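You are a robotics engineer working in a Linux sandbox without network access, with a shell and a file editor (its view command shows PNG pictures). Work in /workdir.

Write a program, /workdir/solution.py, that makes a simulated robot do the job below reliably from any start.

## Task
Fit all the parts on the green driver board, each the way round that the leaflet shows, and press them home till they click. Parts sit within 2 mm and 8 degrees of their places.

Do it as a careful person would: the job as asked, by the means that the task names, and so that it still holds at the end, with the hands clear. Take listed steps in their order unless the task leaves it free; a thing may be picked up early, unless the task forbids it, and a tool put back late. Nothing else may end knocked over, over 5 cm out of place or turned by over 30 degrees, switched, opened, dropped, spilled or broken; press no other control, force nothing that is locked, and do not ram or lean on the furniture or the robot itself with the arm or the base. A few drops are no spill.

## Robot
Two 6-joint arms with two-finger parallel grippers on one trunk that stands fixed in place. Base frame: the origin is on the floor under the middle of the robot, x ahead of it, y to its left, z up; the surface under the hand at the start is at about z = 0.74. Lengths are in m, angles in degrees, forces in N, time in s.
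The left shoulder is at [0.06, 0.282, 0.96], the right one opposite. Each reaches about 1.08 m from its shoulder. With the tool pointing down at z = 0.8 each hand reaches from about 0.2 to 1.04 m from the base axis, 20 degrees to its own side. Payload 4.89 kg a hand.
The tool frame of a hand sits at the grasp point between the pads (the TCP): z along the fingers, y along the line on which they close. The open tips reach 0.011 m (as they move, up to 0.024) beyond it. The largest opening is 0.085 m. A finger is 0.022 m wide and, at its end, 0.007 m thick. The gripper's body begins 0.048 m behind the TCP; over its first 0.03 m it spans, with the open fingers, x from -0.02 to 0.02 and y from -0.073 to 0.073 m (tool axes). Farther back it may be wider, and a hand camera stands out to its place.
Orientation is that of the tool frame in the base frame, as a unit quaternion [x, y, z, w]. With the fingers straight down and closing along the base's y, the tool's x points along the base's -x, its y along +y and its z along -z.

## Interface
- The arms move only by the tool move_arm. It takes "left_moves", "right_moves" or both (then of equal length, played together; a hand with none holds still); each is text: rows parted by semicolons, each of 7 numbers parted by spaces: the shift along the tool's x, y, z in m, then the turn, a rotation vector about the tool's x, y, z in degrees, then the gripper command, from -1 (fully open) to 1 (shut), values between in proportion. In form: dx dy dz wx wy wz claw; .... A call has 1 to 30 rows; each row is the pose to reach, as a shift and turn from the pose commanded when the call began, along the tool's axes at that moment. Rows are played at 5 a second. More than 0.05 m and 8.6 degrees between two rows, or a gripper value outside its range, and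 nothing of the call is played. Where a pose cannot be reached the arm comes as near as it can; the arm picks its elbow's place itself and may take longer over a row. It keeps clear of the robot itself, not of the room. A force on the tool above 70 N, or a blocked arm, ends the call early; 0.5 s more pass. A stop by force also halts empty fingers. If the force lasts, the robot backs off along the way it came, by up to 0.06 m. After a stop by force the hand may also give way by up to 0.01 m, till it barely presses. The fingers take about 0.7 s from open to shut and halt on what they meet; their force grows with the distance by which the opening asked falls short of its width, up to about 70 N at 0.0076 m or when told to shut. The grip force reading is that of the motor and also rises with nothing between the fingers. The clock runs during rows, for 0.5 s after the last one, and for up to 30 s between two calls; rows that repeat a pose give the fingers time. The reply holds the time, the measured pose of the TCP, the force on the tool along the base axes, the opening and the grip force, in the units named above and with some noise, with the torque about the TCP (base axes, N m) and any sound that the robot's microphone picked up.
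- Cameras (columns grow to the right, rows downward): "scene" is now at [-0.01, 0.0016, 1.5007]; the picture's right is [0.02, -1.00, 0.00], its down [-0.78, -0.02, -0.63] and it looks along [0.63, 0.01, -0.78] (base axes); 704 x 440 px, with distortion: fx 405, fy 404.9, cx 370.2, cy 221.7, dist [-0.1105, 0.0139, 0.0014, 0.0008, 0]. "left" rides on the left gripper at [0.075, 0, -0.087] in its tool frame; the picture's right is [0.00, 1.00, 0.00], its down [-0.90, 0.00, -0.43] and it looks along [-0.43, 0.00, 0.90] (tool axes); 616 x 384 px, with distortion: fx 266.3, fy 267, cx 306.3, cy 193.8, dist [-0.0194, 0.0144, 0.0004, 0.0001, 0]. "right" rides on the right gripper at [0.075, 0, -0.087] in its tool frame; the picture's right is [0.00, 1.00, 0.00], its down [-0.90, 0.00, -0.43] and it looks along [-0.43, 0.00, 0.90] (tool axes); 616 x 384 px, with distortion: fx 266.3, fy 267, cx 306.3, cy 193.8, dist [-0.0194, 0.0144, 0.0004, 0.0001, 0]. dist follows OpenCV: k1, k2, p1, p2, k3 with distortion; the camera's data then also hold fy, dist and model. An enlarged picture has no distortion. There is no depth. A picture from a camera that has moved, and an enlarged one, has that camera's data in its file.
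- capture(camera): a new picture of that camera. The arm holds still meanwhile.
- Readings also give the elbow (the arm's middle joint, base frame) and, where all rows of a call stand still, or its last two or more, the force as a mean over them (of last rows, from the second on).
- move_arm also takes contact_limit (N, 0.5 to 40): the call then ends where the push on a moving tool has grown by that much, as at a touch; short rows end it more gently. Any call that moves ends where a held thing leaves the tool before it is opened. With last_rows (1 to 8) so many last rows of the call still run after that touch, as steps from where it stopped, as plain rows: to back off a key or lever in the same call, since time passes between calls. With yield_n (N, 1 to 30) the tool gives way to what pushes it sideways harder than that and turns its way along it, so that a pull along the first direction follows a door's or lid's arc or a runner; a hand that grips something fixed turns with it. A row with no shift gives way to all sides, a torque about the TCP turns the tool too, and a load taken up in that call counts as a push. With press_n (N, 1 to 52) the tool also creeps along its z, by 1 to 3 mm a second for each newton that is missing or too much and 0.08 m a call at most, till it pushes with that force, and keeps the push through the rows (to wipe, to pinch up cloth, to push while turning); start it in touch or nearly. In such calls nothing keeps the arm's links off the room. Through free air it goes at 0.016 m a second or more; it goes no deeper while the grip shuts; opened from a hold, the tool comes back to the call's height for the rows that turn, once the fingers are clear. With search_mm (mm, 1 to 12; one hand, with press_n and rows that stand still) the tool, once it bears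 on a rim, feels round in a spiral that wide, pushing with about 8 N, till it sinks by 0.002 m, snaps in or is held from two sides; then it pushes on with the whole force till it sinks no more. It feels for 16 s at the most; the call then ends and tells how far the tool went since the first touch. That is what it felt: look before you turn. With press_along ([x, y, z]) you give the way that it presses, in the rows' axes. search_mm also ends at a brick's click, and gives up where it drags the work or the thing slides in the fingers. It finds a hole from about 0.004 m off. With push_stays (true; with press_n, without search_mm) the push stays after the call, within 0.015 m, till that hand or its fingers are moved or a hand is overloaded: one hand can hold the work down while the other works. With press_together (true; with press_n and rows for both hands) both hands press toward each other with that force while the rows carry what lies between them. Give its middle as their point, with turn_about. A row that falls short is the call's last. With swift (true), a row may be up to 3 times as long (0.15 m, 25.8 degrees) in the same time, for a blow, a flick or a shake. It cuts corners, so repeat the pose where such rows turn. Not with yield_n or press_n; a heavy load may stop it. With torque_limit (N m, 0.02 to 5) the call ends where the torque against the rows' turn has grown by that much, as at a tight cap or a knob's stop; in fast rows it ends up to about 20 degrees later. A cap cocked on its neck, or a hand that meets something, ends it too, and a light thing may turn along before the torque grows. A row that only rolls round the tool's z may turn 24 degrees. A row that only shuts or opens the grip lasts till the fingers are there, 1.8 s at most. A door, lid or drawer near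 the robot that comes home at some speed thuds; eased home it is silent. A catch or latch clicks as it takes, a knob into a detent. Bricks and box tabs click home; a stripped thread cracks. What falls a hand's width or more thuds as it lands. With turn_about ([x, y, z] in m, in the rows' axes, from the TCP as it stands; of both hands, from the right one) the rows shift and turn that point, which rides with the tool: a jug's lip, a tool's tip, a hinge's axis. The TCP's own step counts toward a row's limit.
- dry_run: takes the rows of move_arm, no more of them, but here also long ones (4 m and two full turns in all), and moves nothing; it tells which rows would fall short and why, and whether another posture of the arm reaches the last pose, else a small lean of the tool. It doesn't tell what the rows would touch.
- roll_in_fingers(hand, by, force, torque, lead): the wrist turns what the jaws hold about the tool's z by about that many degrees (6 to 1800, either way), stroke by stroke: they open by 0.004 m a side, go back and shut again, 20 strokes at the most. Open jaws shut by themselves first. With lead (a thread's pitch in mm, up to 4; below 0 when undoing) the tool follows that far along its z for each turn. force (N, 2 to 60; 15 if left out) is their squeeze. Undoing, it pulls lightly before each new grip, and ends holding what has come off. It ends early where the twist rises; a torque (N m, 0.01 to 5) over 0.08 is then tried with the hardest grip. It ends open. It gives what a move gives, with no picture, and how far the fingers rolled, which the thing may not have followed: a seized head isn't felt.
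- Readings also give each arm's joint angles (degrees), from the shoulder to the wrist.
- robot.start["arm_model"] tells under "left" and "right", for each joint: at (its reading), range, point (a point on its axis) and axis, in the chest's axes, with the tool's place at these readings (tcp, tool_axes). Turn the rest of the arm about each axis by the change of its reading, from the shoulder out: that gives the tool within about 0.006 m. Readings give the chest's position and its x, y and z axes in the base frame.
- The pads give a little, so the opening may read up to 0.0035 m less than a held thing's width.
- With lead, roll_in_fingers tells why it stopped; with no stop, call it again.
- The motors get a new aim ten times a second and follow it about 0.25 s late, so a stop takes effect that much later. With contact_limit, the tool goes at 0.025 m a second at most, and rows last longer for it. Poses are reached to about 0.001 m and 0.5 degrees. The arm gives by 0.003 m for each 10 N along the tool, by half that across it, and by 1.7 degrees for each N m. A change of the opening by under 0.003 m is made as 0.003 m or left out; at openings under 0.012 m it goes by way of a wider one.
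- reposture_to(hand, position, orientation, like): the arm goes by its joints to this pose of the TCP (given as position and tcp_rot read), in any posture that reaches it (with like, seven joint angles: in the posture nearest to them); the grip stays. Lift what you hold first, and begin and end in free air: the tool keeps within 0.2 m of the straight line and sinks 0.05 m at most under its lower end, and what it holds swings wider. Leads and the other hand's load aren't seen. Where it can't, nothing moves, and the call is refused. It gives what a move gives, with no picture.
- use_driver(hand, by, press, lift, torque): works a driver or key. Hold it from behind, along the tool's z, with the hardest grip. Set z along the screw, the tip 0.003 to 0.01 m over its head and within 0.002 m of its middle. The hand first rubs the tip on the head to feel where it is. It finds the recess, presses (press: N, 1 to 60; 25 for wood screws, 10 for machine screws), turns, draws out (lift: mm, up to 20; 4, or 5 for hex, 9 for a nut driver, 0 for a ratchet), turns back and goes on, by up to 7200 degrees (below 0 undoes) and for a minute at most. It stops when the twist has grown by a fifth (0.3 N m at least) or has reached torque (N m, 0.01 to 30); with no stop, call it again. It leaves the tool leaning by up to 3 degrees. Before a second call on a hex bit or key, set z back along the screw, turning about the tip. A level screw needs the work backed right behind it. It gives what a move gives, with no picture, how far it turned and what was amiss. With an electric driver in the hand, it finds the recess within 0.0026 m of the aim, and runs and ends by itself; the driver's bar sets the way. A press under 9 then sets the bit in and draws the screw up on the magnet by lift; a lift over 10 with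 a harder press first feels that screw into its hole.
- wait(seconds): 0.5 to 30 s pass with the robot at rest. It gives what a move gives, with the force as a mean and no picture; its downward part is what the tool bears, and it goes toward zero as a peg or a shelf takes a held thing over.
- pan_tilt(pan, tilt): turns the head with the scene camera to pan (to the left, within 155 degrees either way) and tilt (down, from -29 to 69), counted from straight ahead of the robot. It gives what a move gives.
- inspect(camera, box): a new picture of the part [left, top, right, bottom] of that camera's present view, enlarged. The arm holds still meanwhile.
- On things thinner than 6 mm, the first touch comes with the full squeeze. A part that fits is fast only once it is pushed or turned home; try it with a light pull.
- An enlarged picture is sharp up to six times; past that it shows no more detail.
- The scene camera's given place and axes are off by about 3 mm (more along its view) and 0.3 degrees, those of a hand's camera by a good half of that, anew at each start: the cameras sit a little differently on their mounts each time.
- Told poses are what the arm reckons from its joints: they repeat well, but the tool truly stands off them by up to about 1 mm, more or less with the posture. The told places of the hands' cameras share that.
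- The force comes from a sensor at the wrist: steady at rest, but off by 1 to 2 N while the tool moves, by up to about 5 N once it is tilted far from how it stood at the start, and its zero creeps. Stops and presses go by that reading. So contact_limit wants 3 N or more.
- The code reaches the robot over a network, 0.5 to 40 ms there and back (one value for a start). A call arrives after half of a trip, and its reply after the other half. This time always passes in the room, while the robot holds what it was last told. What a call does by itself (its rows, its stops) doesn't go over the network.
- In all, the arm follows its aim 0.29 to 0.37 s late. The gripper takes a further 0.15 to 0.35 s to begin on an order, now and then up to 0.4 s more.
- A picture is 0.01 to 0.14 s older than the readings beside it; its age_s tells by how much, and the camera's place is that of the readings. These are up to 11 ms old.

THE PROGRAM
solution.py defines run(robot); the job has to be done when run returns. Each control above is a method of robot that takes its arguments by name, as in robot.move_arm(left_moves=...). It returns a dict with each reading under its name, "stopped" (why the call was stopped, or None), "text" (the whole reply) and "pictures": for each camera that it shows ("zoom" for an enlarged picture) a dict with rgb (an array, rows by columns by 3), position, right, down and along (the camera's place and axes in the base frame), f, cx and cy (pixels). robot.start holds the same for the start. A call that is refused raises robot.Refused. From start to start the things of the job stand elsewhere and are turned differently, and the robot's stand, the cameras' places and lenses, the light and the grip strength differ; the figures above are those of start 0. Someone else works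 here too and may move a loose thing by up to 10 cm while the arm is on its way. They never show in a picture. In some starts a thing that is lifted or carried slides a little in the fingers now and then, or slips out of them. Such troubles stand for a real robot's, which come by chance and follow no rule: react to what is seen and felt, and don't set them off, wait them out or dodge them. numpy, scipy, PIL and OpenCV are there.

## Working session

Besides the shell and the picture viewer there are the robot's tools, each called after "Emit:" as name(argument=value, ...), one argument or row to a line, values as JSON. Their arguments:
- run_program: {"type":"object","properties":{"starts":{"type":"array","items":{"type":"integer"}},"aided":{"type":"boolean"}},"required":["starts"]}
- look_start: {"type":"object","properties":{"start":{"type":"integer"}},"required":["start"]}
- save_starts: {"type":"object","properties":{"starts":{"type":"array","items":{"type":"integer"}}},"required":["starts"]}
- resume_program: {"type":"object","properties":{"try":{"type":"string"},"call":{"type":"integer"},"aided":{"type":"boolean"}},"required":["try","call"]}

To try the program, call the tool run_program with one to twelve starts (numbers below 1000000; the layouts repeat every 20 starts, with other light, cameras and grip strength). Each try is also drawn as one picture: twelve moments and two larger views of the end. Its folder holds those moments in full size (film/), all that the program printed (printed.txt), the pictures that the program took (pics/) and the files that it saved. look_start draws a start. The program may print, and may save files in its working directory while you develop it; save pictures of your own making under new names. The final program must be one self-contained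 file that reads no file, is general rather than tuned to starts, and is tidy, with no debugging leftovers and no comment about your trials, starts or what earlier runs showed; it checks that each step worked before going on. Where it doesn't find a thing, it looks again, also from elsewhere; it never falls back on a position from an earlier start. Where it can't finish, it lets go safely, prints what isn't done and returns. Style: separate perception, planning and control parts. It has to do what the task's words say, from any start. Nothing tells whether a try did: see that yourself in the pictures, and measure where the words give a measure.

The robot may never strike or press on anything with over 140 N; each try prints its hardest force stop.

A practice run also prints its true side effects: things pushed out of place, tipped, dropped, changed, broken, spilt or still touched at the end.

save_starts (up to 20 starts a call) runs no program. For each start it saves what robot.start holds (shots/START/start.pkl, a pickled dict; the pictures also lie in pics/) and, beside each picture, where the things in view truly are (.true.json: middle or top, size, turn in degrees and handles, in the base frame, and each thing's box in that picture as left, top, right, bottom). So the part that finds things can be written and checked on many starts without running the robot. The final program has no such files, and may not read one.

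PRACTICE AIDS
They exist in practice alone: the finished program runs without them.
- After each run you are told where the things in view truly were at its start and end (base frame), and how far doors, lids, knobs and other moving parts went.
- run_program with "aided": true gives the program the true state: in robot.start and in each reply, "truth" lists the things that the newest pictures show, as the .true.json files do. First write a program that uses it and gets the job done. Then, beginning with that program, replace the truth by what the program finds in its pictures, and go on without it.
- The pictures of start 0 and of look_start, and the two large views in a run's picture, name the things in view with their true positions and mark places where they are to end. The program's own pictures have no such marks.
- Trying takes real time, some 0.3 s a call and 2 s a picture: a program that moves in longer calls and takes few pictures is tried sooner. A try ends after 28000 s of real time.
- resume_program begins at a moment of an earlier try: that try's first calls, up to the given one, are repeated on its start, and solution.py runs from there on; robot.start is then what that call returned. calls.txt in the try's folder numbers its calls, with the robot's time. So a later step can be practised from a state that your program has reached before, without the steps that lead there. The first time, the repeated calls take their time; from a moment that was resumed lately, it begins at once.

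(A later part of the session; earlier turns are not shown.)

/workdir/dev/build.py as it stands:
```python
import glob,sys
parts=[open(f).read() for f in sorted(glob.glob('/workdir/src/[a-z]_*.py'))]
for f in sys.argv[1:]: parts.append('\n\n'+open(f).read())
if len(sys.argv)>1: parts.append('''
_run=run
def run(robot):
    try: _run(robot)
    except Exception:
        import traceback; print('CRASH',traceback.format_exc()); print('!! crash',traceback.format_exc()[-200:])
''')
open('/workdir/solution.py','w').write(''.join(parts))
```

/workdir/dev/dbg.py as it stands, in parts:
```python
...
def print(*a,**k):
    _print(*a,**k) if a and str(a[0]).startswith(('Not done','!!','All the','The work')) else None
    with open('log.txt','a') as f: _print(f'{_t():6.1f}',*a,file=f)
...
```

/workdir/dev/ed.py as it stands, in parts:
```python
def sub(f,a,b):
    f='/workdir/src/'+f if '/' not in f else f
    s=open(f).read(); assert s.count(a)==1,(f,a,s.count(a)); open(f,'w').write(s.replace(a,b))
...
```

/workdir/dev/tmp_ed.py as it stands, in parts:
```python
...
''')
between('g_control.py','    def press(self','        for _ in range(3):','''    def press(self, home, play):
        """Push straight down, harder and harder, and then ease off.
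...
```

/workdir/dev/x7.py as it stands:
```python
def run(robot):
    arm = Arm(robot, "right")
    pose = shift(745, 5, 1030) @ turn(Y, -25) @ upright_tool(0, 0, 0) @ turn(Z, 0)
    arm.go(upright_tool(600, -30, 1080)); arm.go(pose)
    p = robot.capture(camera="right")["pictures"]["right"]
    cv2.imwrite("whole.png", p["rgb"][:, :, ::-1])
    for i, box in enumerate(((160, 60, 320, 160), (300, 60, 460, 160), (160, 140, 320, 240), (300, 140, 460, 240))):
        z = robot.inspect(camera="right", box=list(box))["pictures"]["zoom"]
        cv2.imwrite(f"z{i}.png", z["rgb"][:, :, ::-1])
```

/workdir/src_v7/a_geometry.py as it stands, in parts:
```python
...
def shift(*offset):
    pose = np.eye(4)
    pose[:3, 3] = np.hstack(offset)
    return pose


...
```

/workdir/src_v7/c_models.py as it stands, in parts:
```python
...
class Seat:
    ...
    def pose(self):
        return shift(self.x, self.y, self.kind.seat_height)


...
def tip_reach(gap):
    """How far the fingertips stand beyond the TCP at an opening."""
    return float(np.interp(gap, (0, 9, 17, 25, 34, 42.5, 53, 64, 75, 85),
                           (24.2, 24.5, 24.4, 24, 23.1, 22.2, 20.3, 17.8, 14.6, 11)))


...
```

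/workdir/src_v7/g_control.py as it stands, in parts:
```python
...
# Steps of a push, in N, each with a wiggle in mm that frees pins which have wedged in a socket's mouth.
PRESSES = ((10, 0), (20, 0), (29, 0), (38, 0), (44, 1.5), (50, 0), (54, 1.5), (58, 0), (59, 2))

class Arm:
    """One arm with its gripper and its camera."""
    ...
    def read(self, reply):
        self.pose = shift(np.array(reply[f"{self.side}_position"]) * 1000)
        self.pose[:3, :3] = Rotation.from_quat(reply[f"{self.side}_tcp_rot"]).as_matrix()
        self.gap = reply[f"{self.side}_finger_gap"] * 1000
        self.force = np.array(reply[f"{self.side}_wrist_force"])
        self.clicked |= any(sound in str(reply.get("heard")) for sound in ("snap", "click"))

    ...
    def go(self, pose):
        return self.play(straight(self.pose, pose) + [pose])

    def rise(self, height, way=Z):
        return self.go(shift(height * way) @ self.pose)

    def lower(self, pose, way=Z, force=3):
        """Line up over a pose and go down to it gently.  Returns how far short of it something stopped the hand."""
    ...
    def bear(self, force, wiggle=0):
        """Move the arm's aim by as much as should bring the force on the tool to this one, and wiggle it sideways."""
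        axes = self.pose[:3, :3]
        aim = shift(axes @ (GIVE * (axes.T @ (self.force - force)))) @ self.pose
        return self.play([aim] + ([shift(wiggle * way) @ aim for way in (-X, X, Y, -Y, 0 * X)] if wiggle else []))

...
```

Emit:
resume_program(
  try="025_start95",
  call=1,
)

```text
start 95: the program ran to its end; ended at 1 s after 0 calls; force stops 0; side effects: none; picture: runs/026_start95/film.png
truly, at the start (base frame, m): controller module middle [0.534, 0.115, 0.755], turned 34.0 degrees; red driver module middle [0.791, -0.089, 0.755], turned 102.0 degrees; red driver module middle [0.691, -0.154, 0.755], turned -1.0 degrees; red driver module middle [0.623, -0.275, 0.755], turned 57.0 degrees; display module middle [0.575, 0.319, 0.75], turned -144.0 degrees; blue relay middle [0.659, 0.217, 0.756], turned 18.0 degrees; blue relay middle [0.718, 0.244, 0.756], turned -151.0 degrees; yellow blade fuse middle [0.651, 0.323, 0.747], turned 83.0 degrees; green terminal plug middle [0.657, -0.153, 0.754], turned -164.0 degrees; green terminal plug middle [0.6, -0.162, 0.754], turned 152.0 degrees; green terminal plug middle [0.614, -0.23, 0.754], turned 16.0 degrees; orange terminal plug middle [0.783, 0.124, 0.753], turned 80.0 degrees; black knob middle [0.559, -0.198, 0.755], turned 29.0 degrees; black knob middle [0.509, -0.238, 0.755], turned 180.0 degrees; folded teal t-shirt middle [0.666, -0.437, 0.771], turned -89.0 degrees; folded teal t-shirt middle [0.668, -0.433, 0.75], turned -91.0 degrees
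truly, at the end (base frame, m): controller module middle [0.534, 0.115, 0.755], turned 34.0 degrees; red driver module middle [0.791, -0.089, 0.755], turned 102.0 degrees; red driver module middle [0.691, -0.154, 0.755], turned -1.0 degrees; red driver module middle [0.623, -0.275, 0.755], turned 57.0 degrees; display module middle [0.575, 0.319, 0.75], turned -144.0 degrees; blue relay middle [0.659, 0.217, 0.756], turned 18.0 degrees; blue relay middle [0.718, 0.244, 0.756], turned -151.0 degrees; yellow blade fuse middle [0.651, 0.323, 0.747], turned 83.0 degrees; green terminal plug middle [0.657, -0.153, 0.754], turned -164.0 degrees; green terminal plug middle [0.6, -0.162, 0.754], turned 152.0 degrees; green terminal plug middle [0.614, -0.23, 0.754], turned 16.0 degrees; orange terminal plug middle [0.783, 0.124, 0.753], turned 80.0 degrees; black knob middle [0.559, -0.198, 0.755], turned 29.0 degrees; black knob middle [0.509, -0.238, 0.755], turned 180.0 degrees; folded teal t-shirt middle [0.666, -0.437, 0.771], turned -89.0 degrees; folded teal t-shirt middle [0.668, -0.433, 0.75], turned -91.0 degrees
CRASH Traceback (most recent call last):
  File "solution.py", line 2079, in run
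    try: _run(robot)
         ~~~~^^^^^^^
  File "solution.py", line 2068, in run
    arm = Arm(robot, "right")
  File "solution.py", line 1545, in __init__
    picture = robot.start["pictures"][side]
              ~~~~~~~~~~~~~~~~~~~~~~~^^^^^^
KeyError: 'right'

!! crash  line 2068, in run
    arm = Arm(robot, "right")
  File "solution.py", line 1545, in __init__
    picture = robot.start["pictures"][side]
              ~~~~~~~~~~~~~~~~~~~~~~~^^^^^^
KeyError: 'right'
```

```bash
cd /workdir/dev; sed -i 's/"right"/"left"/g; s/upright_tool(600, -30, 1080)/upright_tool(600, 100, 1080)/; s/shift(745, 5, 1030)/shift(745, 40, 1030)/' x7.py; python build.py x7.py
```

```text
(no output)
```

Emit:
resume_program(
  try="025_start95",
  call=1,
)

```text
start 95: the program ran to its end; ended at 1 s after 0 calls; force stops 0; side effects: none; picture: runs/027_start95/film.png
truly, at the start (base frame, m): controller module middle [0.534, 0.115, 0.755], turned 34.0 degrees; red driver module middle [0.791, -0.089, 0.755], turned 102.0 degrees; red driver module middle [0.691, -0.154, 0.755], turned -1.0 degrees; red driver module middle [0.623, -0.275, 0.755], turned 57.0 degrees; display module middle [0.575, 0.319, 0.75], turned -144.0 degrees; blue relay middle [0.659, 0.217, 0.756], turned 18.0 degrees; blue relay middle [0.718, 0.244, 0.756], turned -151.0 degrees; yellow blade fuse middle [0.651, 0.323, 0.747], turned 83.0 degrees; green terminal plug middle [0.657, -0.153, 0.754], turned -164.0 degrees; green terminal plug middle [0.6, -0.162, 0.754], turned 152.0 degrees; green terminal plug middle [0.614, -0.23, 0.754], turned 16.0 degrees; orange terminal plug middle [0.783, 0.124, 0.753], turned 80.0 degrees; black knob middle [0.559, -0.198, 0.755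], turned 29.0 degrees; black knob middle [0.509, -0.238, 0.755], turned 180.0 degrees; folded teal t-shirt middle [0.666, -0.437, 0.771], turned -89.0 degrees; folded teal t-shirt middle [0.668, -0.433, 0.75], turned -91.0 degrees
truly, at the end (base frame, m): controller module middle [0.534, 0.115, 0.755], turned 34.0 degrees; red driver module middle [0.791, -0.089, 0.755], turned 102.0 degrees; red driver module middle [0.691, -0.154, 0.755], turned -1.0 degrees; red driver module middle [0.623, -0.275, 0.755], turned 57.0 degrees; display module middle [0.575, 0.319, 0.75], turned -144.0 degrees; blue relay middle [0.659, 0.217, 0.756], turned 18.0 degrees; blue relay middle [0.718, 0.244, 0.756], turned -151.0 degrees; yellow blade fuse middle [0.651, 0.323, 0.747], turned 83.0 degrees; green terminal plug middle [0.657, -0.153, 0.754], turned -164.0 degrees; green terminal plug middle [0.6, -0.162, 0.754], turned 152.0 degrees; green terminal plug middle [0.614, -0.23, 0.754], turned 16.0 degrees; orange terminal plug middle [0.783, 0.124, 0.753], turned 80.0 degrees; black knob middle [0.559, -0.198, 0.755], turned 29.0 degrees; black knob middle [0.509, -0.238, 0.755], turned 180.0 degrees; folded teal t-shirt middle [0.666, -0.437, 0.771], turned -89.0 degrees; folded teal t-shirt middle [0.668, -0.433, 0.75], turned -91.0 degrees
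CRASH Traceback (most recent call last):
  File "solution.py", line 2079, in run
    try: _run(robot)
         ~~~~^^^^^^^
  File "solution.py", line 2068, in run
    arm = Arm(robot, "left")
  File "solution.py", line 1545, in __init__
    picture = robot.start["pictures"][side]
              ~~~~~~~~~~~~~~~~~~~~~~~^^^^^^
KeyError: 'left'

!! crash ", line 2068, in run
    arm = Arm(robot, "left")
  File "solution.py", line 1545, in __init__
    picture = robot.start["pictures"][side]
              ~~~~~~~~~~~~~~~~~~~~~~~^^^^^^
KeyError: 'left'
```

```bash
cd /workdir/dev; python - <<'E'
s=open('x7.py').read().replace('arm = Arm(robot, "left")','arm = Arm.__new__(Arm); arm.robot, arm.side, arm.opening, arm.clicked = robot, "left", 85, False; arm.read(robot.start)')
open('x7.py','w').write(s)
E
python build.py x7.py
```

```text
(no output)
```

Emit:
resume_program(
  try="025_start95",
  call=1,
)

```text
start 95: the program ran to its end; ended at 5 s after 7 calls; force stops 0; side effects: none; picture: runs/028_start95/film.png
truly, at the start (base frame, m): controller module middle [0.534, 0.115, 0.755], turned 34.0 degrees; red driver module middle [0.791, -0.089, 0.755], turned 102.0 degrees; red driver module middle [0.691, -0.154, 0.755], turned -1.0 degrees; red driver module middle [0.623, -0.275, 0.755], turned 57.0 degrees; display module middle [0.575, 0.319, 0.75], turned -144.0 degrees; blue relay middle [0.659, 0.217, 0.756], turned 18.0 degrees; blue relay middle [0.718, 0.244, 0.756], turned -151.0 degrees; yellow blade fuse middle [0.651, 0.323, 0.747], turned 83.0 degrees; green terminal plug middle [0.657, -0.153, 0.754], turned -164.0 degrees; green terminal plug middle [0.6, -0.162, 0.754], turned 152.0 degrees; green terminal plug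 middle [0.614, -0.23, 0.754], turned 16.0 degrees; orange terminal plug middle [0.783, 0.124, 0.753], turned 80.0 degrees; black knob middle [0.559, -0.198, 0.755], turned 29.0 degrees; black knob middle [0.509, -0.238, 0.755], turned 180.0 degrees; folded teal t-shirt middle [0.666, -0.437, 0.771], turned -89.0 degrees; folded teal t-shirt middle [0.668, -0.433, 0.75], turned -91.0 degrees
truly, at the end (base frame, m): red driver module middle [0.791, -0.089, 0.755], turned 102.0 degrees; red driver module middle [0.691, -0.154, 0.755], turned -1.0 degrees; red driver module middle [0.623, -0.275, 0.755], turned 57.0 degrees; blue relay middle [0.718, 0.244, 0.756], turned -151.0 degrees; green terminal plug middle [0.657, -0.153, 0.754], turned -164.0 degrees; green terminal plug middle [0.6, -0.162, 0.754], turned 152.0 degrees; green terminal plug middle [0.614, -0.23, 0.754], turned 16.0 degrees; orange terminal plug middle [0.783, 0.124, 0.753], turned 80.0 degrees; black knob middle [0.559, -0.198, 0.755], turned 29.0 degrees; black knob middle [0.509, -0.238, 0.755], turned 180.0 degrees; driver board leaflet middle [0.928, 0.005, 0.873], turned -90.0 degrees; green driver board middle [0.66, 0.005, 0.767], turned -90.0 degrees; grey work board middle [0.66, 0.005, 0.747], turned -90.0 degrees; folded teal t-shirt middle [0.666, -0.437, 0.771], turned -89.0 degrees; folded teal t-shirt middle [0.668, -0.433, 0.75], turned -91.0 degrees
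```

```bash
cd /workdir/dev; python build.py; cd ../runs/028_start95; python - <<'E'
import cv2,numpy as np
z=[cv2.imread(f'z{i}.png') for i in range(4)]
print(z[0].shape)
m=np.vstack([np.hstack(z[:2]),np.hstack(z[2:])])
m=cv2.rotate(m,cv2.ROTATE_180)
cv2.imwrite('/workdir/tmp/a.png',m)
E
```

```text
(385, 616, 3)
```

View /workdir/tmp/a.png

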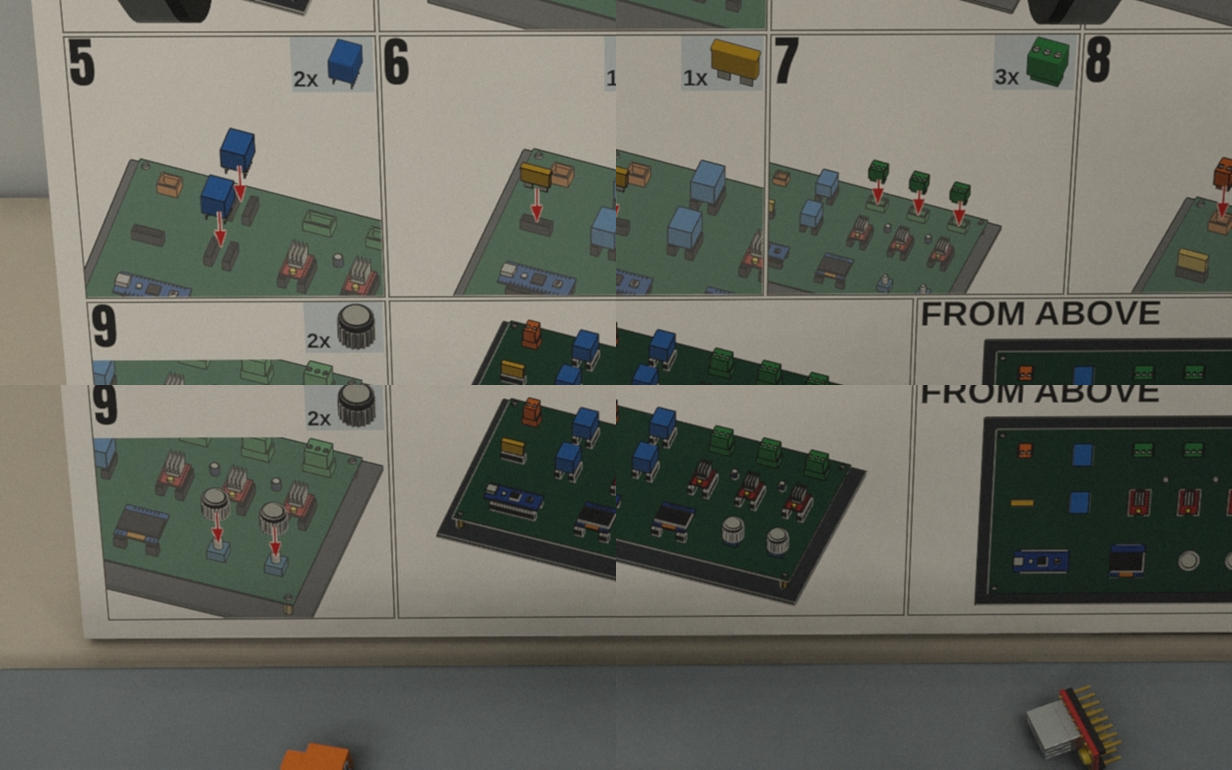

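```bash
cd /workdir/dev; python - <<'E'
from ed import *
sub('g_control.py','(58, 0), (59, 2))','(58, 0), (58, 2), (64, 0))')
E
python build.py; cd ..; python -c "import solution"; awk 'length>120' solution.py | wc -l; grep -n -i -E "debug|start [0-9]|trial|earlier run|open\(|imwrite|pickle|truth|print\(" solution.py; grep -n "#" solution.py | grep -v "=====" | cut -c1-170; md5sum solution.py; cp solution.py /workdir/dev/final_candidate.py
```

```text
0
2056:        print("Not done: the driver board was not found.")
2061:        print(f"The work broke off: {error}")
2064:    print("Not done: " + ", ".join(missing) + "." if missing else "All the parts are home.")
21:# Geometry
102:# Shapes: the parts, the board and the fingers as unions of convex solids
162:        # Two solids are drawn in the order that the plane between them gives.
179:    heading: float      # direction of closing, from the part's x axis
181:    half_length: float  # the faces' extent across the direction of closing ...
182:    bottom: float       # ... and along the part's z
185:    lowest: float = -99  # the pads must stay above this z
196:    sides: tuple             # the part's axes that can point up while it lies on a side
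197:    back: tuple = (0, 0, -1)  # the direction that points up while it lies on its back
198:    ways_round: int = 1      # how many turns about z leave it the same
199:    spare_lean: tuple = ((0, 0),)  # leans about x and y from which it settles upright; empty if it cannot stand
200:    spare_fall: tuple = (0, 25)  # leans, towards its back, from which it settles on a side
202:    entry: float = 6         # how far over its seat it meets its socket
203:    least_fit: float = 0.3   # the quality of fit from which it counts as recognised
204:    crown: tuple = None      # the point to press it by, if that is not the middle of its top
278:# The leaflet's steps, in its order.
312:# The mat and what stands on and round it, in the mat's frame.  That is the board's, till the board shifts.
316:# Room that is left to whatever stands beside and behind the mat, and to the wall on the right.
352:# Knuckles, body, flange, side box and camera.
359:# Perception: fitting known shapes to pictures
402:        if lacquer.any():  # The board is a bluer green than the plugs.
725:# Perception: the camera, the board and the parts
864:# Where loose parts may lie: on and round the mat, and on the table before it.
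965:    if kind is KNOB and abs(pose[2, 2]) < 0.985:  # Any diameter of a knob will do for x: take the level one.
1012:# Planning
1034:        self.barred = []  # tool poses that the arm has failed to get to
1063:        allowed &= np.linalg.norm(wrist[:, :2] - self.base[:2] * (1, -1), axis=1) > 310  # from the other arm's turret
1142:FINGER_PLAY = 6   # how much wider than a part the fingers open for it
1143:PROUD = 2         # the fingers need room at a seat only till the part is this near home
1144:LEAST_BITE = 3    # the pads ride over a face that they overlap by less
1159:    exact: bool = True  # the pads meet flat faces, so that the part keeps its pose in them
1462:PART_HEIGHT = 29  # a part that has been put down unseen stands no higher over the table
1519:# Control
1532:GIVE = np.array([0.15, 0.15, 0.3])  # mm by which an arm gives for each newton, along the tool's axes
1533:# Steps of a push, in N, each with a wiggle in mm that frees pins which have wedged in a socket's mouth.
1640:# The job
1644:FINGER_BOXES = ((130, 215, 250, 290), (365, 215, 485, 290))  # where a camera sees its open fingertips
1645:CLEAR_BOX = (143, 20, 473, 226)                              # where it sees past them
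1648:RIGHT_DOWN = 2  # a part that is seen this near its seat after a full press is home
1658:        self.things = []  # the loose things, those last handled first
1662:    # ---- Getting about
1677:        if stopped and load is not None:  # The load may have slipped out, which is no fault of the pose.
1704:    # ---- Getting ready
1755:    # ---- Finding things
1838:                if offset is None and thing not in self.things:  # It is gone from where it was seen: look afresh.
1844:    # ---- Handling parts
1861:        feel = 1.5 if (tips[:, 2] - floor_at(self.mat, tips)).min() < 1.6 else 0  # For a thin part, feel for the floor.
c6bda04668674b1f2339151f43498fbb  solution.py
```

Emit:
run_program(
  starts=[96,117,98,99,208,313],
)

```text
start 96: the program ran to its end; ended at 1218 s after 701 calls; force stops 1, the hardest at 70 N; side effects: none; picture: runs/029_start96/film.png
truly, at the start (base frame, m): controller module middle [0.627, 0.123, 0.755], turned 31.0 degrees; red driver module middle [0.644, -0.213, 0.755], turned -130.0 degrees; red driver module middle [0.722, -0.263, 0.755], turned -156.0 degrees; red driver module middle [0.861, -0.319, 0.755], turned -31.0 degrees; display module middle [0.561, 0.266, 0.749], turned -50.0 degrees; blue relay middle [0.821, 0.118, 0.756], turned 74.0 degrees; blue relay middle [0.661, 0.206, 0.756], turned 18.0 degrees; yellow blade fuse middle [0.794, 0.229, 0.75], turned 46.0 degrees; green terminal plug middle [0.81, 0.057, 0.754], turned 90.0 degrees; green terminal plug middle [0.848, -0.198, 0.754], turned 168.0 degrees; green terminal plug middle [0.797, -0.287, 0.754], turned -55.0 degrees; orange terminal plug middle [0.718, 0.161, 0.753], turned -171.0 degrees; black knob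 middle [0.849, -0.132, 0.755], turned 160.0 degrees; black knob middle [0.513, -0.2, 0.747], turned -78.0 degrees; folded teal t-shirt middle [0.716, -0.487, 0.771], turned -89.0 degrees; folded teal t-shirt middle [0.719, -0.483, 0.75], turned -91.0 degrees
truly, at the end (base frame, m): controller module middle [0.668, 0.023, 0.777], turned -90.0 degrees; red driver module middle [0.718, -0.053, 0.781], turned -90.0 degrees; red driver module middle [0.718, -0.093, 0.781], turned -90.0 degrees; red driver module middle [0.718, -0.133, 0.781], turned -90.0 degrees; display module middle [0.669, -0.047, 0.776], turned -90.0 degrees; blue relay middle [0.759, -0.005, 0.782], turned -90.0 degrees; blue relay middle [0.718, -0.005, 0.782], turned -90.0 degrees; yellow blade fuse middle [0.718, 0.041, 0.779], turned 90.0 degrees; green terminal plug middle [0.763, -0.093, 0.779], turned -90.0 degrees; green terminal plug middle [0.762, -0.133, 0.779], turned -90.0 degrees; green terminal plug middle [0.762, -0.053, 0.779], turned -90.0 degrees; orange terminal plug middle [0.762, 0.041, 0.78], turned -90.0 degrees; black knob middle [0.668, -0.097, 0.784], turned 156.0 degrees; black knob middle [0.668, -0.135, 0.784], turned -33.0 degrees; green driver board middle [0.71, -0.045, 0.767], turned -90.0 degrees; grey work board middle [0.71, -0.045, 0.747], turned -90.0 degrees
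All the parts are home.

start 117: the program ran to its end; ended at 1128 s after 642 calls; force stops 1, the hardest at 70 N; side effects: none; picture: runs/029_start117/film.png
truly, at the start (base frame, m): red driver module middle [0.54, -0.219, 0.755], turned 114.0 degrees; red driver module middle [0.749, -0.038, 0.755], turned 46.0 degrees; red driver module middle [0.618, -0.332, 0.755], turned -94.0 degrees; blue relay middle [0.722, 0.166, 0.756], turned 50.0 degrees; blue relay middle [0.589, 0.275, 0.751], turned 90.0 degrees; yellow blade fuse middle [0.686, 0.231, 0.75], turned -151.0 degrees; green terminal plug middle [0.695, -0.228, 0.754], turned -155.0 degrees; green terminal plug middle [0.582, -0.245, 0.754], turned 6.0 degrees; green terminal plug middle [0.703, -0.326, 0.754], turned 150.0 degrees; orange terminal plug middle [0.741, 0.107, 0.753], turned -125.0 degrees; black knob middle [0.488, -0.23, 0.755], turned 107.0 degrees; black knob middle [0.476, -0.314, 0.755], turned -10.0 degrees; teal t-shirt middle [0.605, 0.429, 0.779], its own corners (two of the hem, then the upper outer ends) [[0.6, 0.349, 0.746], [0.582, 0.424, 0.745], [0.703, 0.446, 0.745], [0.532, 0.368, 0.747]], the middle of its top edge [0.658, 0.521, 0.746], 17% lying open; white basket middle [0.615, 0.42, 0.78], turned 0.0 degrees; folded teal t-shirt middle [0.616, -0.487, 0.771], turned -89.0 degrees; folded teal t-shirt middle [0.619, -0.483, 0.75], turned -91.0 degrees
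truly, at the end (base frame, m): controller module middle [0.568, 0.023, 0.777], turned -90.0 degrees; red driver module middle [0.618, -0.053, 0.781], turned -90.0 degrees; red driver module middle [0.618, -0.133, 0.781], turned -90.0 degrees; red driver module middle [0.618, -0.093, 0.781], turned -90.0 degrees; display module middle [0.568, -0.047, 0.776], turned -90.0 degrees; blue relay middle [0.658, -0.005, 0.782], turned -90.0 degrees; blue relay middle [0.618, -0.005, 0.782], turned -90.0 degrees; yellow blade fuse middle [0.618, 0.041, 0.779], turned 90.0 degrees; green terminal plug middle [0.662, -0.053, 0.779], turned -90.0 degrees; green terminal plug middle [0.662, -0.133, 0.779], turned -90.0 degrees; green terminal plug middle [0.662, -0.093, 0.779], turned -90.0 degrees; orange terminal plug middle [0.662, 0.041, 0.779], turned -90.0 degrees; black knob middle [0.568, -0.135, 0.784], turned 102.0 degrees; black knob middle [0.568, -0.097, 0.784], turned -10.0 degrees; green driver board middle [0.61, -0.045, 0.767], turned -90.0 degrees; grey work board middle [0.61, -0.045, 0.747], turned -90.0 degrees
All the parts are home.

start 98: the program ran to its end; ended at 1171 s after 641 calls; force stops 0; side effects: none; picture: runs/029_start98/film.png
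truly, at the start (base frame, m): controller module middle [0.486, 0.203, 0.755], turned -81.0 degrees; red driver module middle [0.638, -0.173, 0.755], turned 23.0 degrees; red driver module middle [0.739, -0.174, 0.755], turned 54.0 degrees; red driver module middle [0.548, -0.273, 0.755], turned 126.0 degrees; display module middle [0.413, 0.209, 0.746], turned -82.0 degrees; blue relay middle [0.634, 0.206, 0.756], turned 50.0 degrees; blue relay middle [0.72, 0.286, 0.756], turned -11.0 degrees; yellow blade fuse middle [0.733, 0.252, 0.75], turned -107.0 degrees; green terminal plug middle [0.698, -0.168, 0.754], turned -49.0 degrees; green terminal plug middle [0.734, -0.211, 0.754], turned 30.0 degrees; green terminal plug middle [0.635, -0.219, 0.754], turned 36.0 degrees; orange terminal plug middle [0.738, 0.057, 0.753], turned 71.0 degrees; black knob middle [0.506, -0.04, 0.755], turned -87.0 degrees; black knob middle [0.432, -0.094, 0.747], turned -26.0 degrees; folded teal t-shirt middle [0.615, -0.437, 0.771], turned -89.0 degrees; folded teal t-shirt middle [0.618, -0.433, 0.75], turned -91.0 degrees
truly, at the end (base frame, m): controller module middle [0.568, 0.073, 0.777], turned -90.0 degrees; red driver module middle [0.618, -0.043, 0.781], turned -90.0 degrees; red driver module middle [0.618, -0.083, 0.781], turned -90.0 degrees; red driver module middle [0.618, -0.003, 0.781], turned -90.0 degrees; display module middle [0.568, 0.003, 0.776], turned -90.0 degrees; blue relay middle [0.658, 0.045, 0.782], turned -90.0 degrees; blue relay middle [0.618, 0.045, 0.782], turned -90.0 degrees; yellow blade fuse middle [0.618, 0.091, 0.779], turned 90.0 degrees; green terminal plug middle [0.662, -0.003, 0.779], turned -90.0 degrees; green terminal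 plug middle [0.662, -0.043, 0.779], turned -90.0 degrees; green terminal plug middle [0.662, -0.083, 0.779], turned -90.0 degrees; orange terminal plug middle [0.662, 0.091, 0.779], turned -90.0 degrees; black knob middle [0.568, -0.047, 0.784], turned -94.0 degrees; black knob middle [0.568, -0.085, 0.784], turned -69.0 degrees; green driver board middle [0.61, 0.005, 0.767], turned -90.0 degrees; grey work board middle [0.61, 0.005, 0.747], turned -90.0 degrees
All the parts are home.

start 99: the program ran to its end; ended at 1142 s after 658 calls; force stops 2, the hardest at 70 N; side effects: none; picture: runs/029_start99/film.png
truly, at the start (base frame, m): controller module middle [0.446, 0.192, 0.754], turned 12.0 degrees; red driver module middle [0.724, 0.04, 0.755], turned 82.0 degrees; red driver module middle [0.595, -0.157, 0.759], turned 0.0 degrees; red driver module middle [0.666, -0.183, 0.755], turned 95.0 degrees; blue relay middle [0.744, 0.272, 0.756], turned 25.0 degrees; blue relay middle [0.715, 0.31, 0.756], turned 68.0 degrees; yellow blade fuse middle [0.595, 0.305, 0.75], turned -45.0 degrees; green terminal plug middle [0.724, 0.21, 0.754], turned 25.0 degrees; green terminal plug middle [0.633, -0.121, 0.754], turned 146.0 degrees; green terminal plug middle [0.711, -0.232, 0.754], turned 92.0 degrees; orange terminal plug middle [0.639, -0.089, 0.753], turned 180.0 degrees; black knob middle [0.526, -0.088, 0.755], turned -175.0 degrees; folded teal t-shirt middle [0.615, -0.387, 0.771], turned -89.0 degrees; folded teal t-shirt middle [0.618, -0.383, 0.75], turned -91.0 degrees; teal t-shirt middle [0.605, 0.529, 0.779], its own corners (two of the hem, then the upper outer ends) [[0.6, 0.448, 0.746], [0.582, 0.524, 0.745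], [0.703, 0.545, 0.745], [0.532, 0.468, 0.747]], the middle of its top edge [0.658, 0.621, 0.746], 17% lying open; white basket middle [0.615, 0.52, 0.78], turned 0.0 degrees
truly, at the end (base frame, m): controller module middle [0.569, 0.123, 0.779], turned -90.0 degrees; red driver module middle [0.619, 0.007, 0.781], turned -90.0 degrees; red driver module middle [0.618, 0.047, 0.781], turned -90.0 degrees; red driver module middle [0.619, -0.033, 0.781], turned -90.0 degrees; display module middle [0.569, 0.053, 0.777], turned -90.0 degrees; blue relay middle [0.659, 0.095, 0.782], turned -90.0 degrees; blue relay middle [0.618, 0.095, 0.782], turned -90.0 degrees; yellow blade fuse middle [0.619, 0.141, 0.779], turned 90.0 degrees; green terminal plug middle [0.663, 0.007, 0.779], turned -90.0 degrees; green terminal plug middle [0.663, 0.047, 0.779], turned -90.0 degrees; green terminal plug middle [0.663, -0.033, 0.779], turned -90.0 degrees; orange terminal plug middle [0.663, 0.141, 0.779], turned -90.0 degrees; black knob middle [0.569, -0.035, 0.784], turned 146.0 degrees; black knob middle [0.569, 0.003, 0.784], turned 11.0 degrees; green driver board middle [0.611, 0.055, 0.767], turned -90.0 degrees; grey work board middle [0.61, 0.055, 0.747], turned -90.0 degrees
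All the parts are home.

start 208: the program ran to its end; ended at 1054 s after 585 calls; force stops 2, the hardest at 70 N; side effects: none; picture: runs/029_start208/film.png
truly, at the start (base frame, m): controller module middle [0.564, 0.233, 0.755], turned -115.0 degrees; red driver module middle [0.695, -0.055, 0.759], turned -90.0 degrees; red driver module middle [0.837, 0.163, 0.755], turned 161.0 degrees; red driver module middle [0.857, -0.161, 0.755], turned 118.0 degrees; display module middle [0.595, 0.397, 0.754], turned -15.0 degrees; blue relay middle [0.801, 0.278, 0.756], turned 59.0 degrees; blue relay middle [0.801, 0.391, 0.756], turned 172.0 degrees; yellow blade fuse middle [0.786, 0.334, 0.75], turned -48.0 degrees; green terminal plug middle [0.812, -0.106, 0.754], turned 96.0 degrees; green terminal plug middle [0.82, 0.084, 0.754], turned 79.0 degrees; green terminal plug middle [0.726, -0.137, 0.754], turned 161.0 degrees; orange terminal plug middle [0.834, 0.288, 0.753], turned -16.0 degrees; black knob middle [0.602, 0.032, 0.755], turned 42.0 degrees; black knob middle [0.609, -0.111, 0.755], turned -166.0 degrees; green driver board middle [0.71, 0.105, 0.767], turned -90.0 degrees; grey work board middle [0.71, 0.105, 0.747], turned -90.0 degrees
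truly, at the end (base frame, m): controller module middle [0.669, 0.173, 0.777], turned -90.0 degrees; red driver module middle [0.719, 0.097, 0.781], turned -90.0 degrees; red driver module middle [0.719, 0.017, 0.781], turned -90.0 degrees; red driver module middle [0.719, 0.057, 0.781], turned -90.0 degrees; display module middle [0.669, 0.103, 0.777], turned -90.0 degrees; blue relay middle [0.759, 0.145, 0.782], turned 90.0 degrees; blue relay middle [0.719, 0.145, 0.782], turned -90.0 degrees; yellow blade fuse middle [0.719, 0.191, 0.779], turned 90.0 degrees; green terminal plug middle [0.763, 0.057, 0.779], turned -90.0 degrees; green terminal plug middle [0.763, 0.017, 0.78], turned -90.0 degrees; green terminal plug middle [0.763, 0.097, 0.779], turned -90.0 degrees; orange terminal plug middle [0.762, 0.191, 0.779], turned -90.0 degrees; black knob middle [0.669, 0.053, 0.784], turned 49.0 degrees; black knob middle [0.669, 0.015, 0.784], turned -169.0 degrees; green driver board middle [0.711, 0.105, 0.767], turned -90.0 degrees; grey work board middle [0.71, 0.105, 0.747], turned -90.0 degrees
All the parts are home.

start 313: the program ran to its end; ended at 1069 s after 604 calls; force stops 1, the hardest at 70 N; side effects: none; picture: runs/029_start313/film.png
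truly, at the start (base frame, m): controller module middle [0.495, 0.006, 0.753], turned -2.0 degrees; red driver module middle [0.774, -0.111, 0.755], turned 106.0 degrees; red driver module middle [0.594, -0.203, 0.755], turned -92.0 degrees; red driver module middle [0.8, -0.248, 0.755], turned 137.0 degrees; display module middle [0.498, 0.291, 0.753], turned -34.0 degrees; blue relay middle [0.773, 0.139, 0.756], turned 56.0 degrees; blue relay middle [0.742, 0.295, 0.756], turned -123.0 degrees; yellow blade fuse middle [0.721, 0.245, 0.75], turned -79.0 degrees; green terminal plug middle [0.741, -0.172, 0.754], turned 16.0 degrees; green terminal plug middle [0.799, -0.21, 0.754], turned -28.0 degrees; green terminal plug middle [0.761, -0.265, 0.754], turned -136.0 degrees; orange terminal plug middle [0.594, 0.184, 0.753], turned -49.0 degrees; black knob middle [0.546, -0.182, 0.755], turned -57.0 degrees; black knob middle [0.545, -0.276, 0.755], turned -63.0 degrees; folded teal t-shirt middle [0.665, -0.437, 0.771], turned -89.0 degrees; folded teal t-shirt middle [0.668, -0.433, 0.75], turned -91.0 degrees
truly, at the end (base frame, m): controller module middle [0.618, 0.073, 0.777], turned -90.0 degrees; red driver module middle [0.668, -0.043, 0.781], turned -90.0 degrees; red driver module middle [0.668, -0.003, 0.781], turned -90.0 degrees; red driver module middle [0.668, -0.083, 0.781], turned -90.0 degrees; display module middle [0.618, 0.003, 0.776], turned -90.0 degrees; blue relay middle [0.708, 0.045, 0.782], turned 90.0 degrees; blue relay middle [0.668, 0.045, 0.782], turned -90.0 degrees; yellow blade fuse middle [0.668, 0.091, 0.779], turned 90.0 degrees; green terminal plug middle [0.712, -0.083, 0.779], turned -90.0 degrees; green terminal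 plug middle [0.712, -0.043, 0.78], turned -90.0 degrees; green terminal plug middle [0.712, -0.003, 0.779], turned -90.0 degrees; orange terminal plug middle [0.712, 0.091, 0.779], turned -90.0 degrees; black knob middle [0.618, -0.047, 0.784], turned -60.0 degrees; black knob middle [0.618, -0.085, 0.784], turned -60.0 degrees; green driver board middle [0.66, 0.005, 0.767], turned -90.0 degrees; grey work board middle [0.66, 0.005, 0.747], turned -90.0 degrees
All the parts are home.
```

```bash
cd /workdir/runs/029_start99; ls . film pics | head -50; sed -n 40,100p calls.txt | tr '\n' ';'; cat printed.txt; cat /workdir/dev/x5.py
```

```text
.:
calls.txt
film
film.png
pics
printed.txt
solution.py

film:
00_0s.png
01_36s.png
02_87s.png
03_136s.png
04_191s.png
05_270s.png
06_384s.png
07_533s.png
08_701s.png
09_876s.png
10_1026s.png
11_1142s.png

pics:
000_left.json
000_left.png
000_right.json
000_right.png
000_scene.json
000_scene.png
002_zoom.json
002_zoom.png
004_zoom.json
004_zoom.png
008_zoom.json
008_zoom.png
009_zoom.json
009_zoom.png
013_zoom.json
013_zoom.png
014_zoom.json
014_zoom.png
018_zoom.json
018_zoom.png
019_zoom.json
019_zoom.png
026_zoom.json
026_zoom.png
028_zoom.json
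028_zoom.png
031_zoom.json
40 67.3 s inspect;41 70.6 s move_arm;42 70.6 s inspect;43 79.6 s move_arm;44 83.6 s move_arm;45 83.6 s inspect;46 87.0 s move_arm;47 88.4 s move_arm;48 92.8 s move_arm;49 94.5 s move_arm;50 94.5 s inspect;51 94.6 s inspect;52 96.9 s move_arm;53 97.8 s move_arm;54 98.7 s move_arm;55 99.5 s move_arm;56 100.4 s move_arm;57 102.3 s move_arm;58 103.2 s move_arm;59 105.1 s move_arm;60 106.0 s move_arm;61 107.8 s move_arm;62 108.7 s move_arm;63 109.6 s move_arm;64 110.5 s move_arm;65 111.3 s move_arm;66 112.8 s move_arm;67 113.9 s move_arm;68 115.1 s move_arm;69 118.5 s move_arm;70 120.7 s move_arm;71 121.5 s move_arm;72 122.4 s move_arm;73 123.3 s move_arm;74 124.2 s move_arm;75 126.0 s move_arm;76 126.9 s move_arm;77 128.8 s move_arm;78 129.7 s move_arm;79 131.6 s move_arm;80 132.4 s move_arm;81 133.3 s move_arm;82 134.2 s move_arm;83 135.1 s move_arm;84 136.2 s move_arm;85 138.7 s move_arm;86 141.4 s move_arm;87 141.5 s inspect;88 141.5 s inspect;89 143.5 s move_arm;90 145.4 s move_arm;91 145.4 s inspect;92 145.4 s inspect;93 148.0 s move_arm;94 150.3 s move_arm;95 151.4 s move_arm;96 151.4 s inspect;97 153.1 s move_arm;98 153.1 s inspect;99 156.4 s move_arm;100 156.5 s inspect;All the parts are home.
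def run(robot):
    st=robot.start
    side=min(('left','right'),key=lambda s:st[s+'_position'][2])
    arm=Arm.__new__(Arm); arm.robot,arm.side,arm.clicked=robot,side,False; arm.read(st); arm.opening=arm.gap
    arm.rise(10); arm.set_opening(0)
    top=arm.pose.copy()
    arm.lower(shift(-45*Z)@top,force=4)
    rest=arm.force; print(side,'touch',arm.pose[:3,3].round(1),'tip',round(arm.pose[2,3]-tip_reach(0)-740,2))
    for f in (5,10,15,20,30,40):
        arm.bear(rest+f*Z); print(f,arm.force.round(0),'tip',round(arm.pose[2,3]-tip_reach(0)-740,2),arm.clicked)
    for _ in range(3): arm.bear(rest+Z)
    print('eased',arm.force.round(0),'tip',round(arm.pose[2,3]-tip_reach(0)-740,2))
    arm.rise(20); arm.lower(shift(-45*Z)@top,force=4); print('again tip',round(arm.pose[2,3]-tip_reach(0)-740,2))
    arm.opening=85; arm.rise(120)
```

View /workdir/runs/029_start99/film.png

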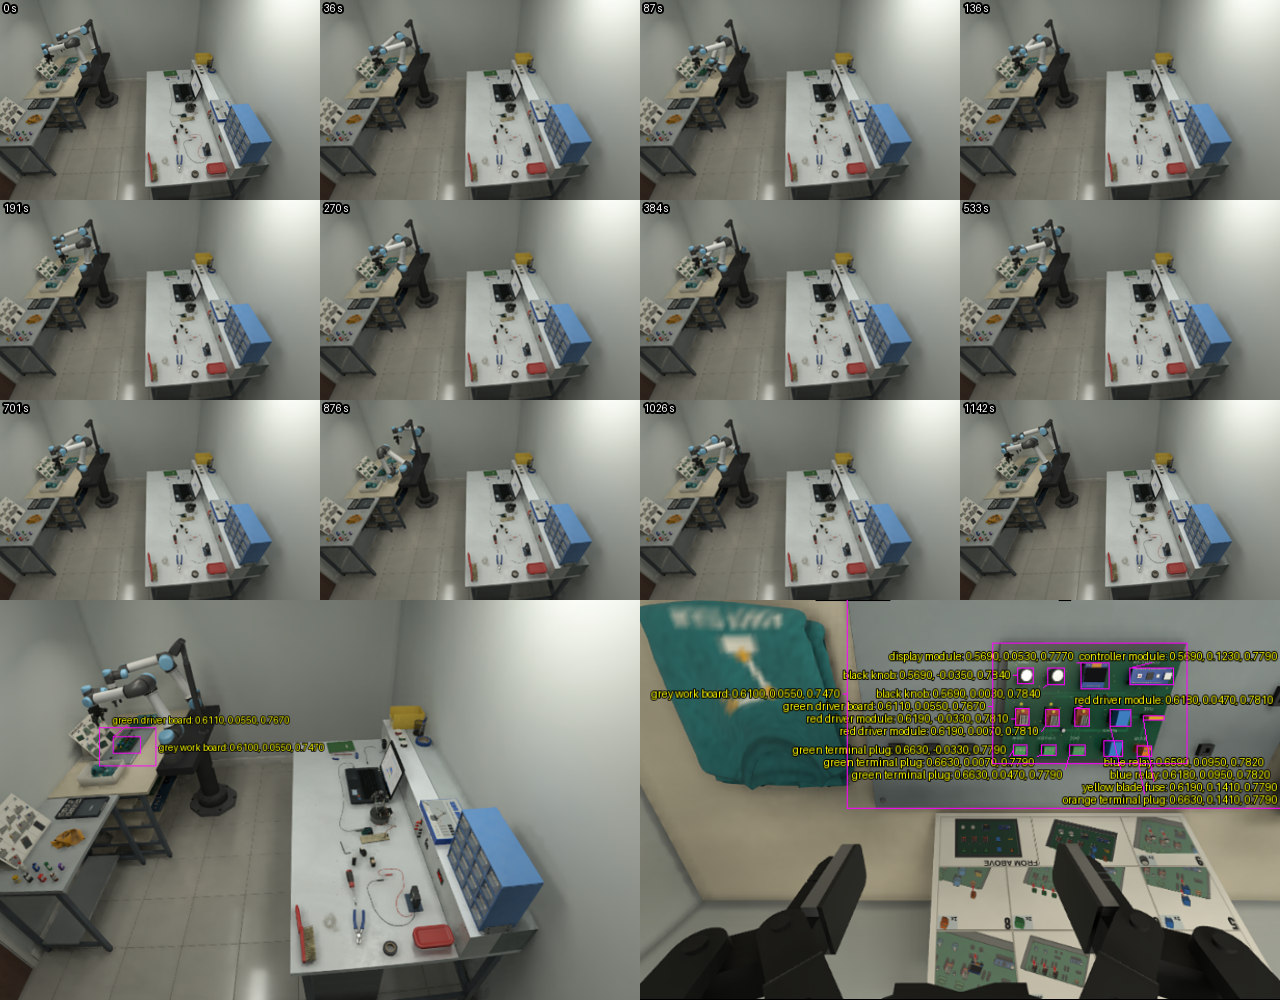

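```bash
cd /workdir/runs/029_start99; sed -n 100,135p calls.txt | tr '\n' ';'; python - <<'E'
import cv2,numpy as np,glob
fs=[f'pics/{n:03d}_zoom.png' for n in (45,50,51,96,98,100)]
ims=[cv2.imread(f) for f in fs]
print([i is not None for i in ims])
ims=[np.clip(255*(i/np.percentile(i,99.5))**0.8,0,255).astype(np.uint8) for i in ims]
ims=[cv2.resize(i,(616,385)) for i in ims]
cv2.imwrite('/workdir/tmp/a.png',np.vstack([np.hstack(ims[i:i+2]) for i in (0,2,4)]))
E
```

```text
100 156.5 s inspect;101 162.3 s move_arm;102 166.2 s move_arm;103 168.6 s move_arm;104 169.5 s move_arm;105 170.4 s move_arm;106 171.3 s move_arm;107 172.1 s move_arm;108 174.0 s move_arm;109 174.9 s move_arm;110 176.8 s move_arm;111 177.7 s move_arm;112 179.5 s move_arm;113 180.4 s move_arm;114 181.3 s move_arm;115 182.2 s move_arm;116 183.0 s move_arm;117 184.1 s move_arm;118 186.3 s move_arm;119 189.0 s move_arm;120 189.0 s inspect;121 189.0 s inspect;122 191.0 s move_arm;123 192.9 s move_arm;124 192.9 s inspect;125 193.0 s inspect;126 195.4 s move_arm;127 197.7 s move_arm;128 197.7 s inspect;129 199.4 s move_arm;130 199.4 s inspect;131 202.7 s move_arm;132 202.8 s inspect;133 208.5 s move_arm;134 212.4 s move_arm;135 214.9 s move_arm;[True, True, False, False, False, False][ WARN:0@0.029] global loadsave.cpp:275 findDecoder imread_('pics/051_zoom.png'): can't open/read file: check file path/integrity
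[ WARN:0@0.029] global loadsave.cpp:275 findDecoder imread_('pics/096_zoom.png'): can't open/read file: check file path/integrity
[ WARN:0@0.029] global loadsave.cpp:275 findDecoder imread_('pics/098_zoom.png'): can't open/read file: check file path/integrity
[ WARN:0@0.029] global loadsave.cpp:275 findDecoder imread_('pics/100_zoom.png'): can't open/read file: check file path/integrity
Traceback (most recent call last):
  File "<stdin>", line 5, in <module>
TypeError: unsupported operand type(s) for -: 'NoneType' and 'NoneType'
```

View /workdir/tmp/a.png

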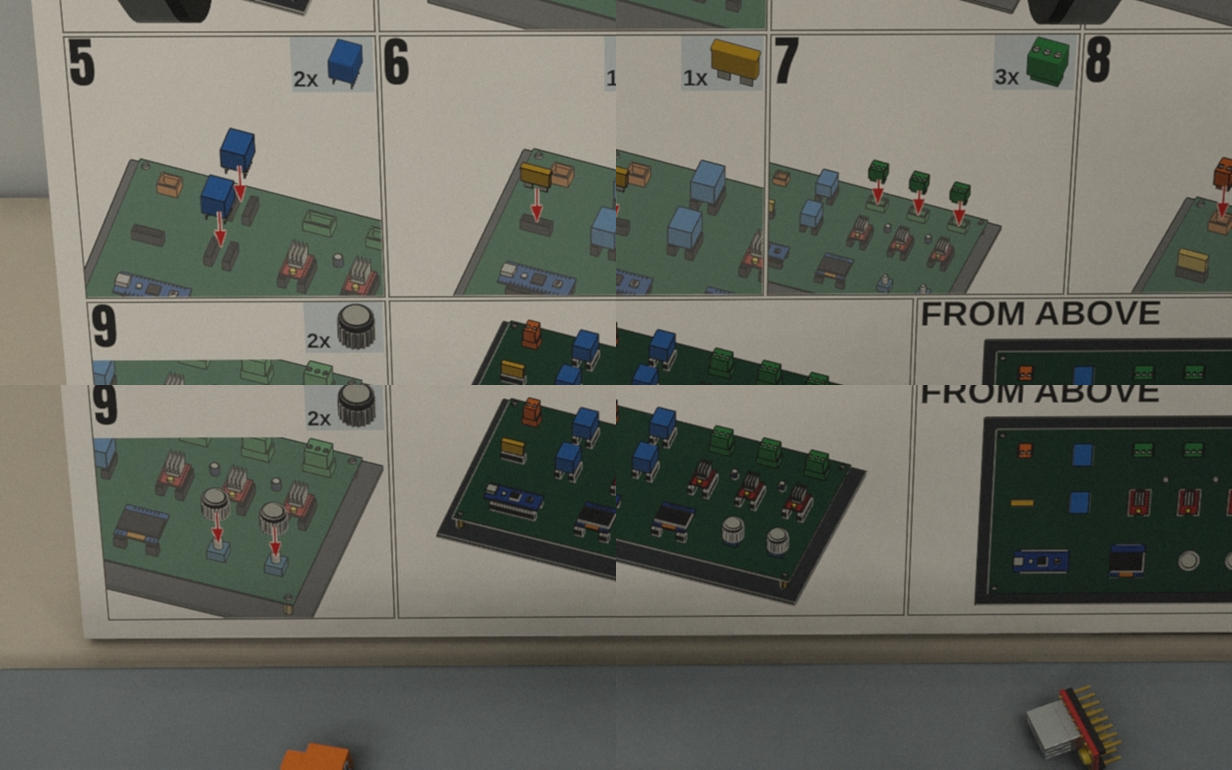

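```bash
cd /workdir/dev; sed -n 135,175p ../runs/029_start99/calls.txt | sed 's/ s move_arm/m/; s/ s inspect/i/' | tr '\n' ';'; cat > x8.py <<'E'
def run(robot):
    st=robot.start
    side=min(('left','right'),key=lambda s:st[s+'_position'][2])
    arm=Arm.__new__(Arm); arm.robot,arm.side,arm.clicked=robot,side,False; arm.read(st); arm.opening=0
    top=arm.pose.copy(); print(side,top.round(2).tolist())
    n=[0]
    def show():
        arm.opening=60; arm.go(shift(60*Z)@top)
        r=robot.inspect(camera=side,box=[228,130,388,230]); n[0]+=1
        cv2.imwrite(f'z{n[0]}.png',r['pictures']['zoom']['rgb'][:,:,::-1])
        print([(t['centre'],t['tilt'],t['yaw'],t.get('foot_top_z')) for t in r['truth'] if 'controller' in t['name']])
        arm.opening=0; arm.go(top)
    def tip(): return round(arm.pose[2,3]-tip_reach(0)-740,1)
    show()
    for d in ((0,-14),(0,14),(7,0),(-7,0),(0,0)):
        p=shift(*d,0)@top; arm.go(p); arm.lower(shift(-30*Z)@p,force=4); rest=arm.force; out=[tip()]
        for f in (10,20,30,40,50):
            arm.bear(rest+f*Z); out.append((int(arm.force[2]),tip(),'!'*arm.clicked))
            if arm.clicked: break
        for _ in range(3): arm.bear(rest+Z)
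        print(d,str(out).replace('np.float64',''),tip()); arm.rise(20); show()
        if arm.clicked: break
E
python build.py x8.py
```

```text
135 214.9m;136 215.8m;137 216.7m;138 217.6m;139 218.5m;140 220.3m;141 221.2m;142 223.1m;143 224.0m;144 225.8m;145 226.7m;146 227.6m;147 228.5m;148 229.4m;149 230.4m;150 234.3m;151 237.2m;152 237.2i;153 240.6m;154 240.6i;155 247.9m;156 248.0i;157 251.3m;158 252.6m;159 256.3m;160 258.0m;161 258.0i;162 258.1i;163 260.5m;164 261.3m;165 262.2m;166 263.1m;167 264.0m;168 265.9m;169 266.7m;170 268.6m;171 269.5m;172 270.4m;173 271.3m;174 273.0m;175 274.0m;
```

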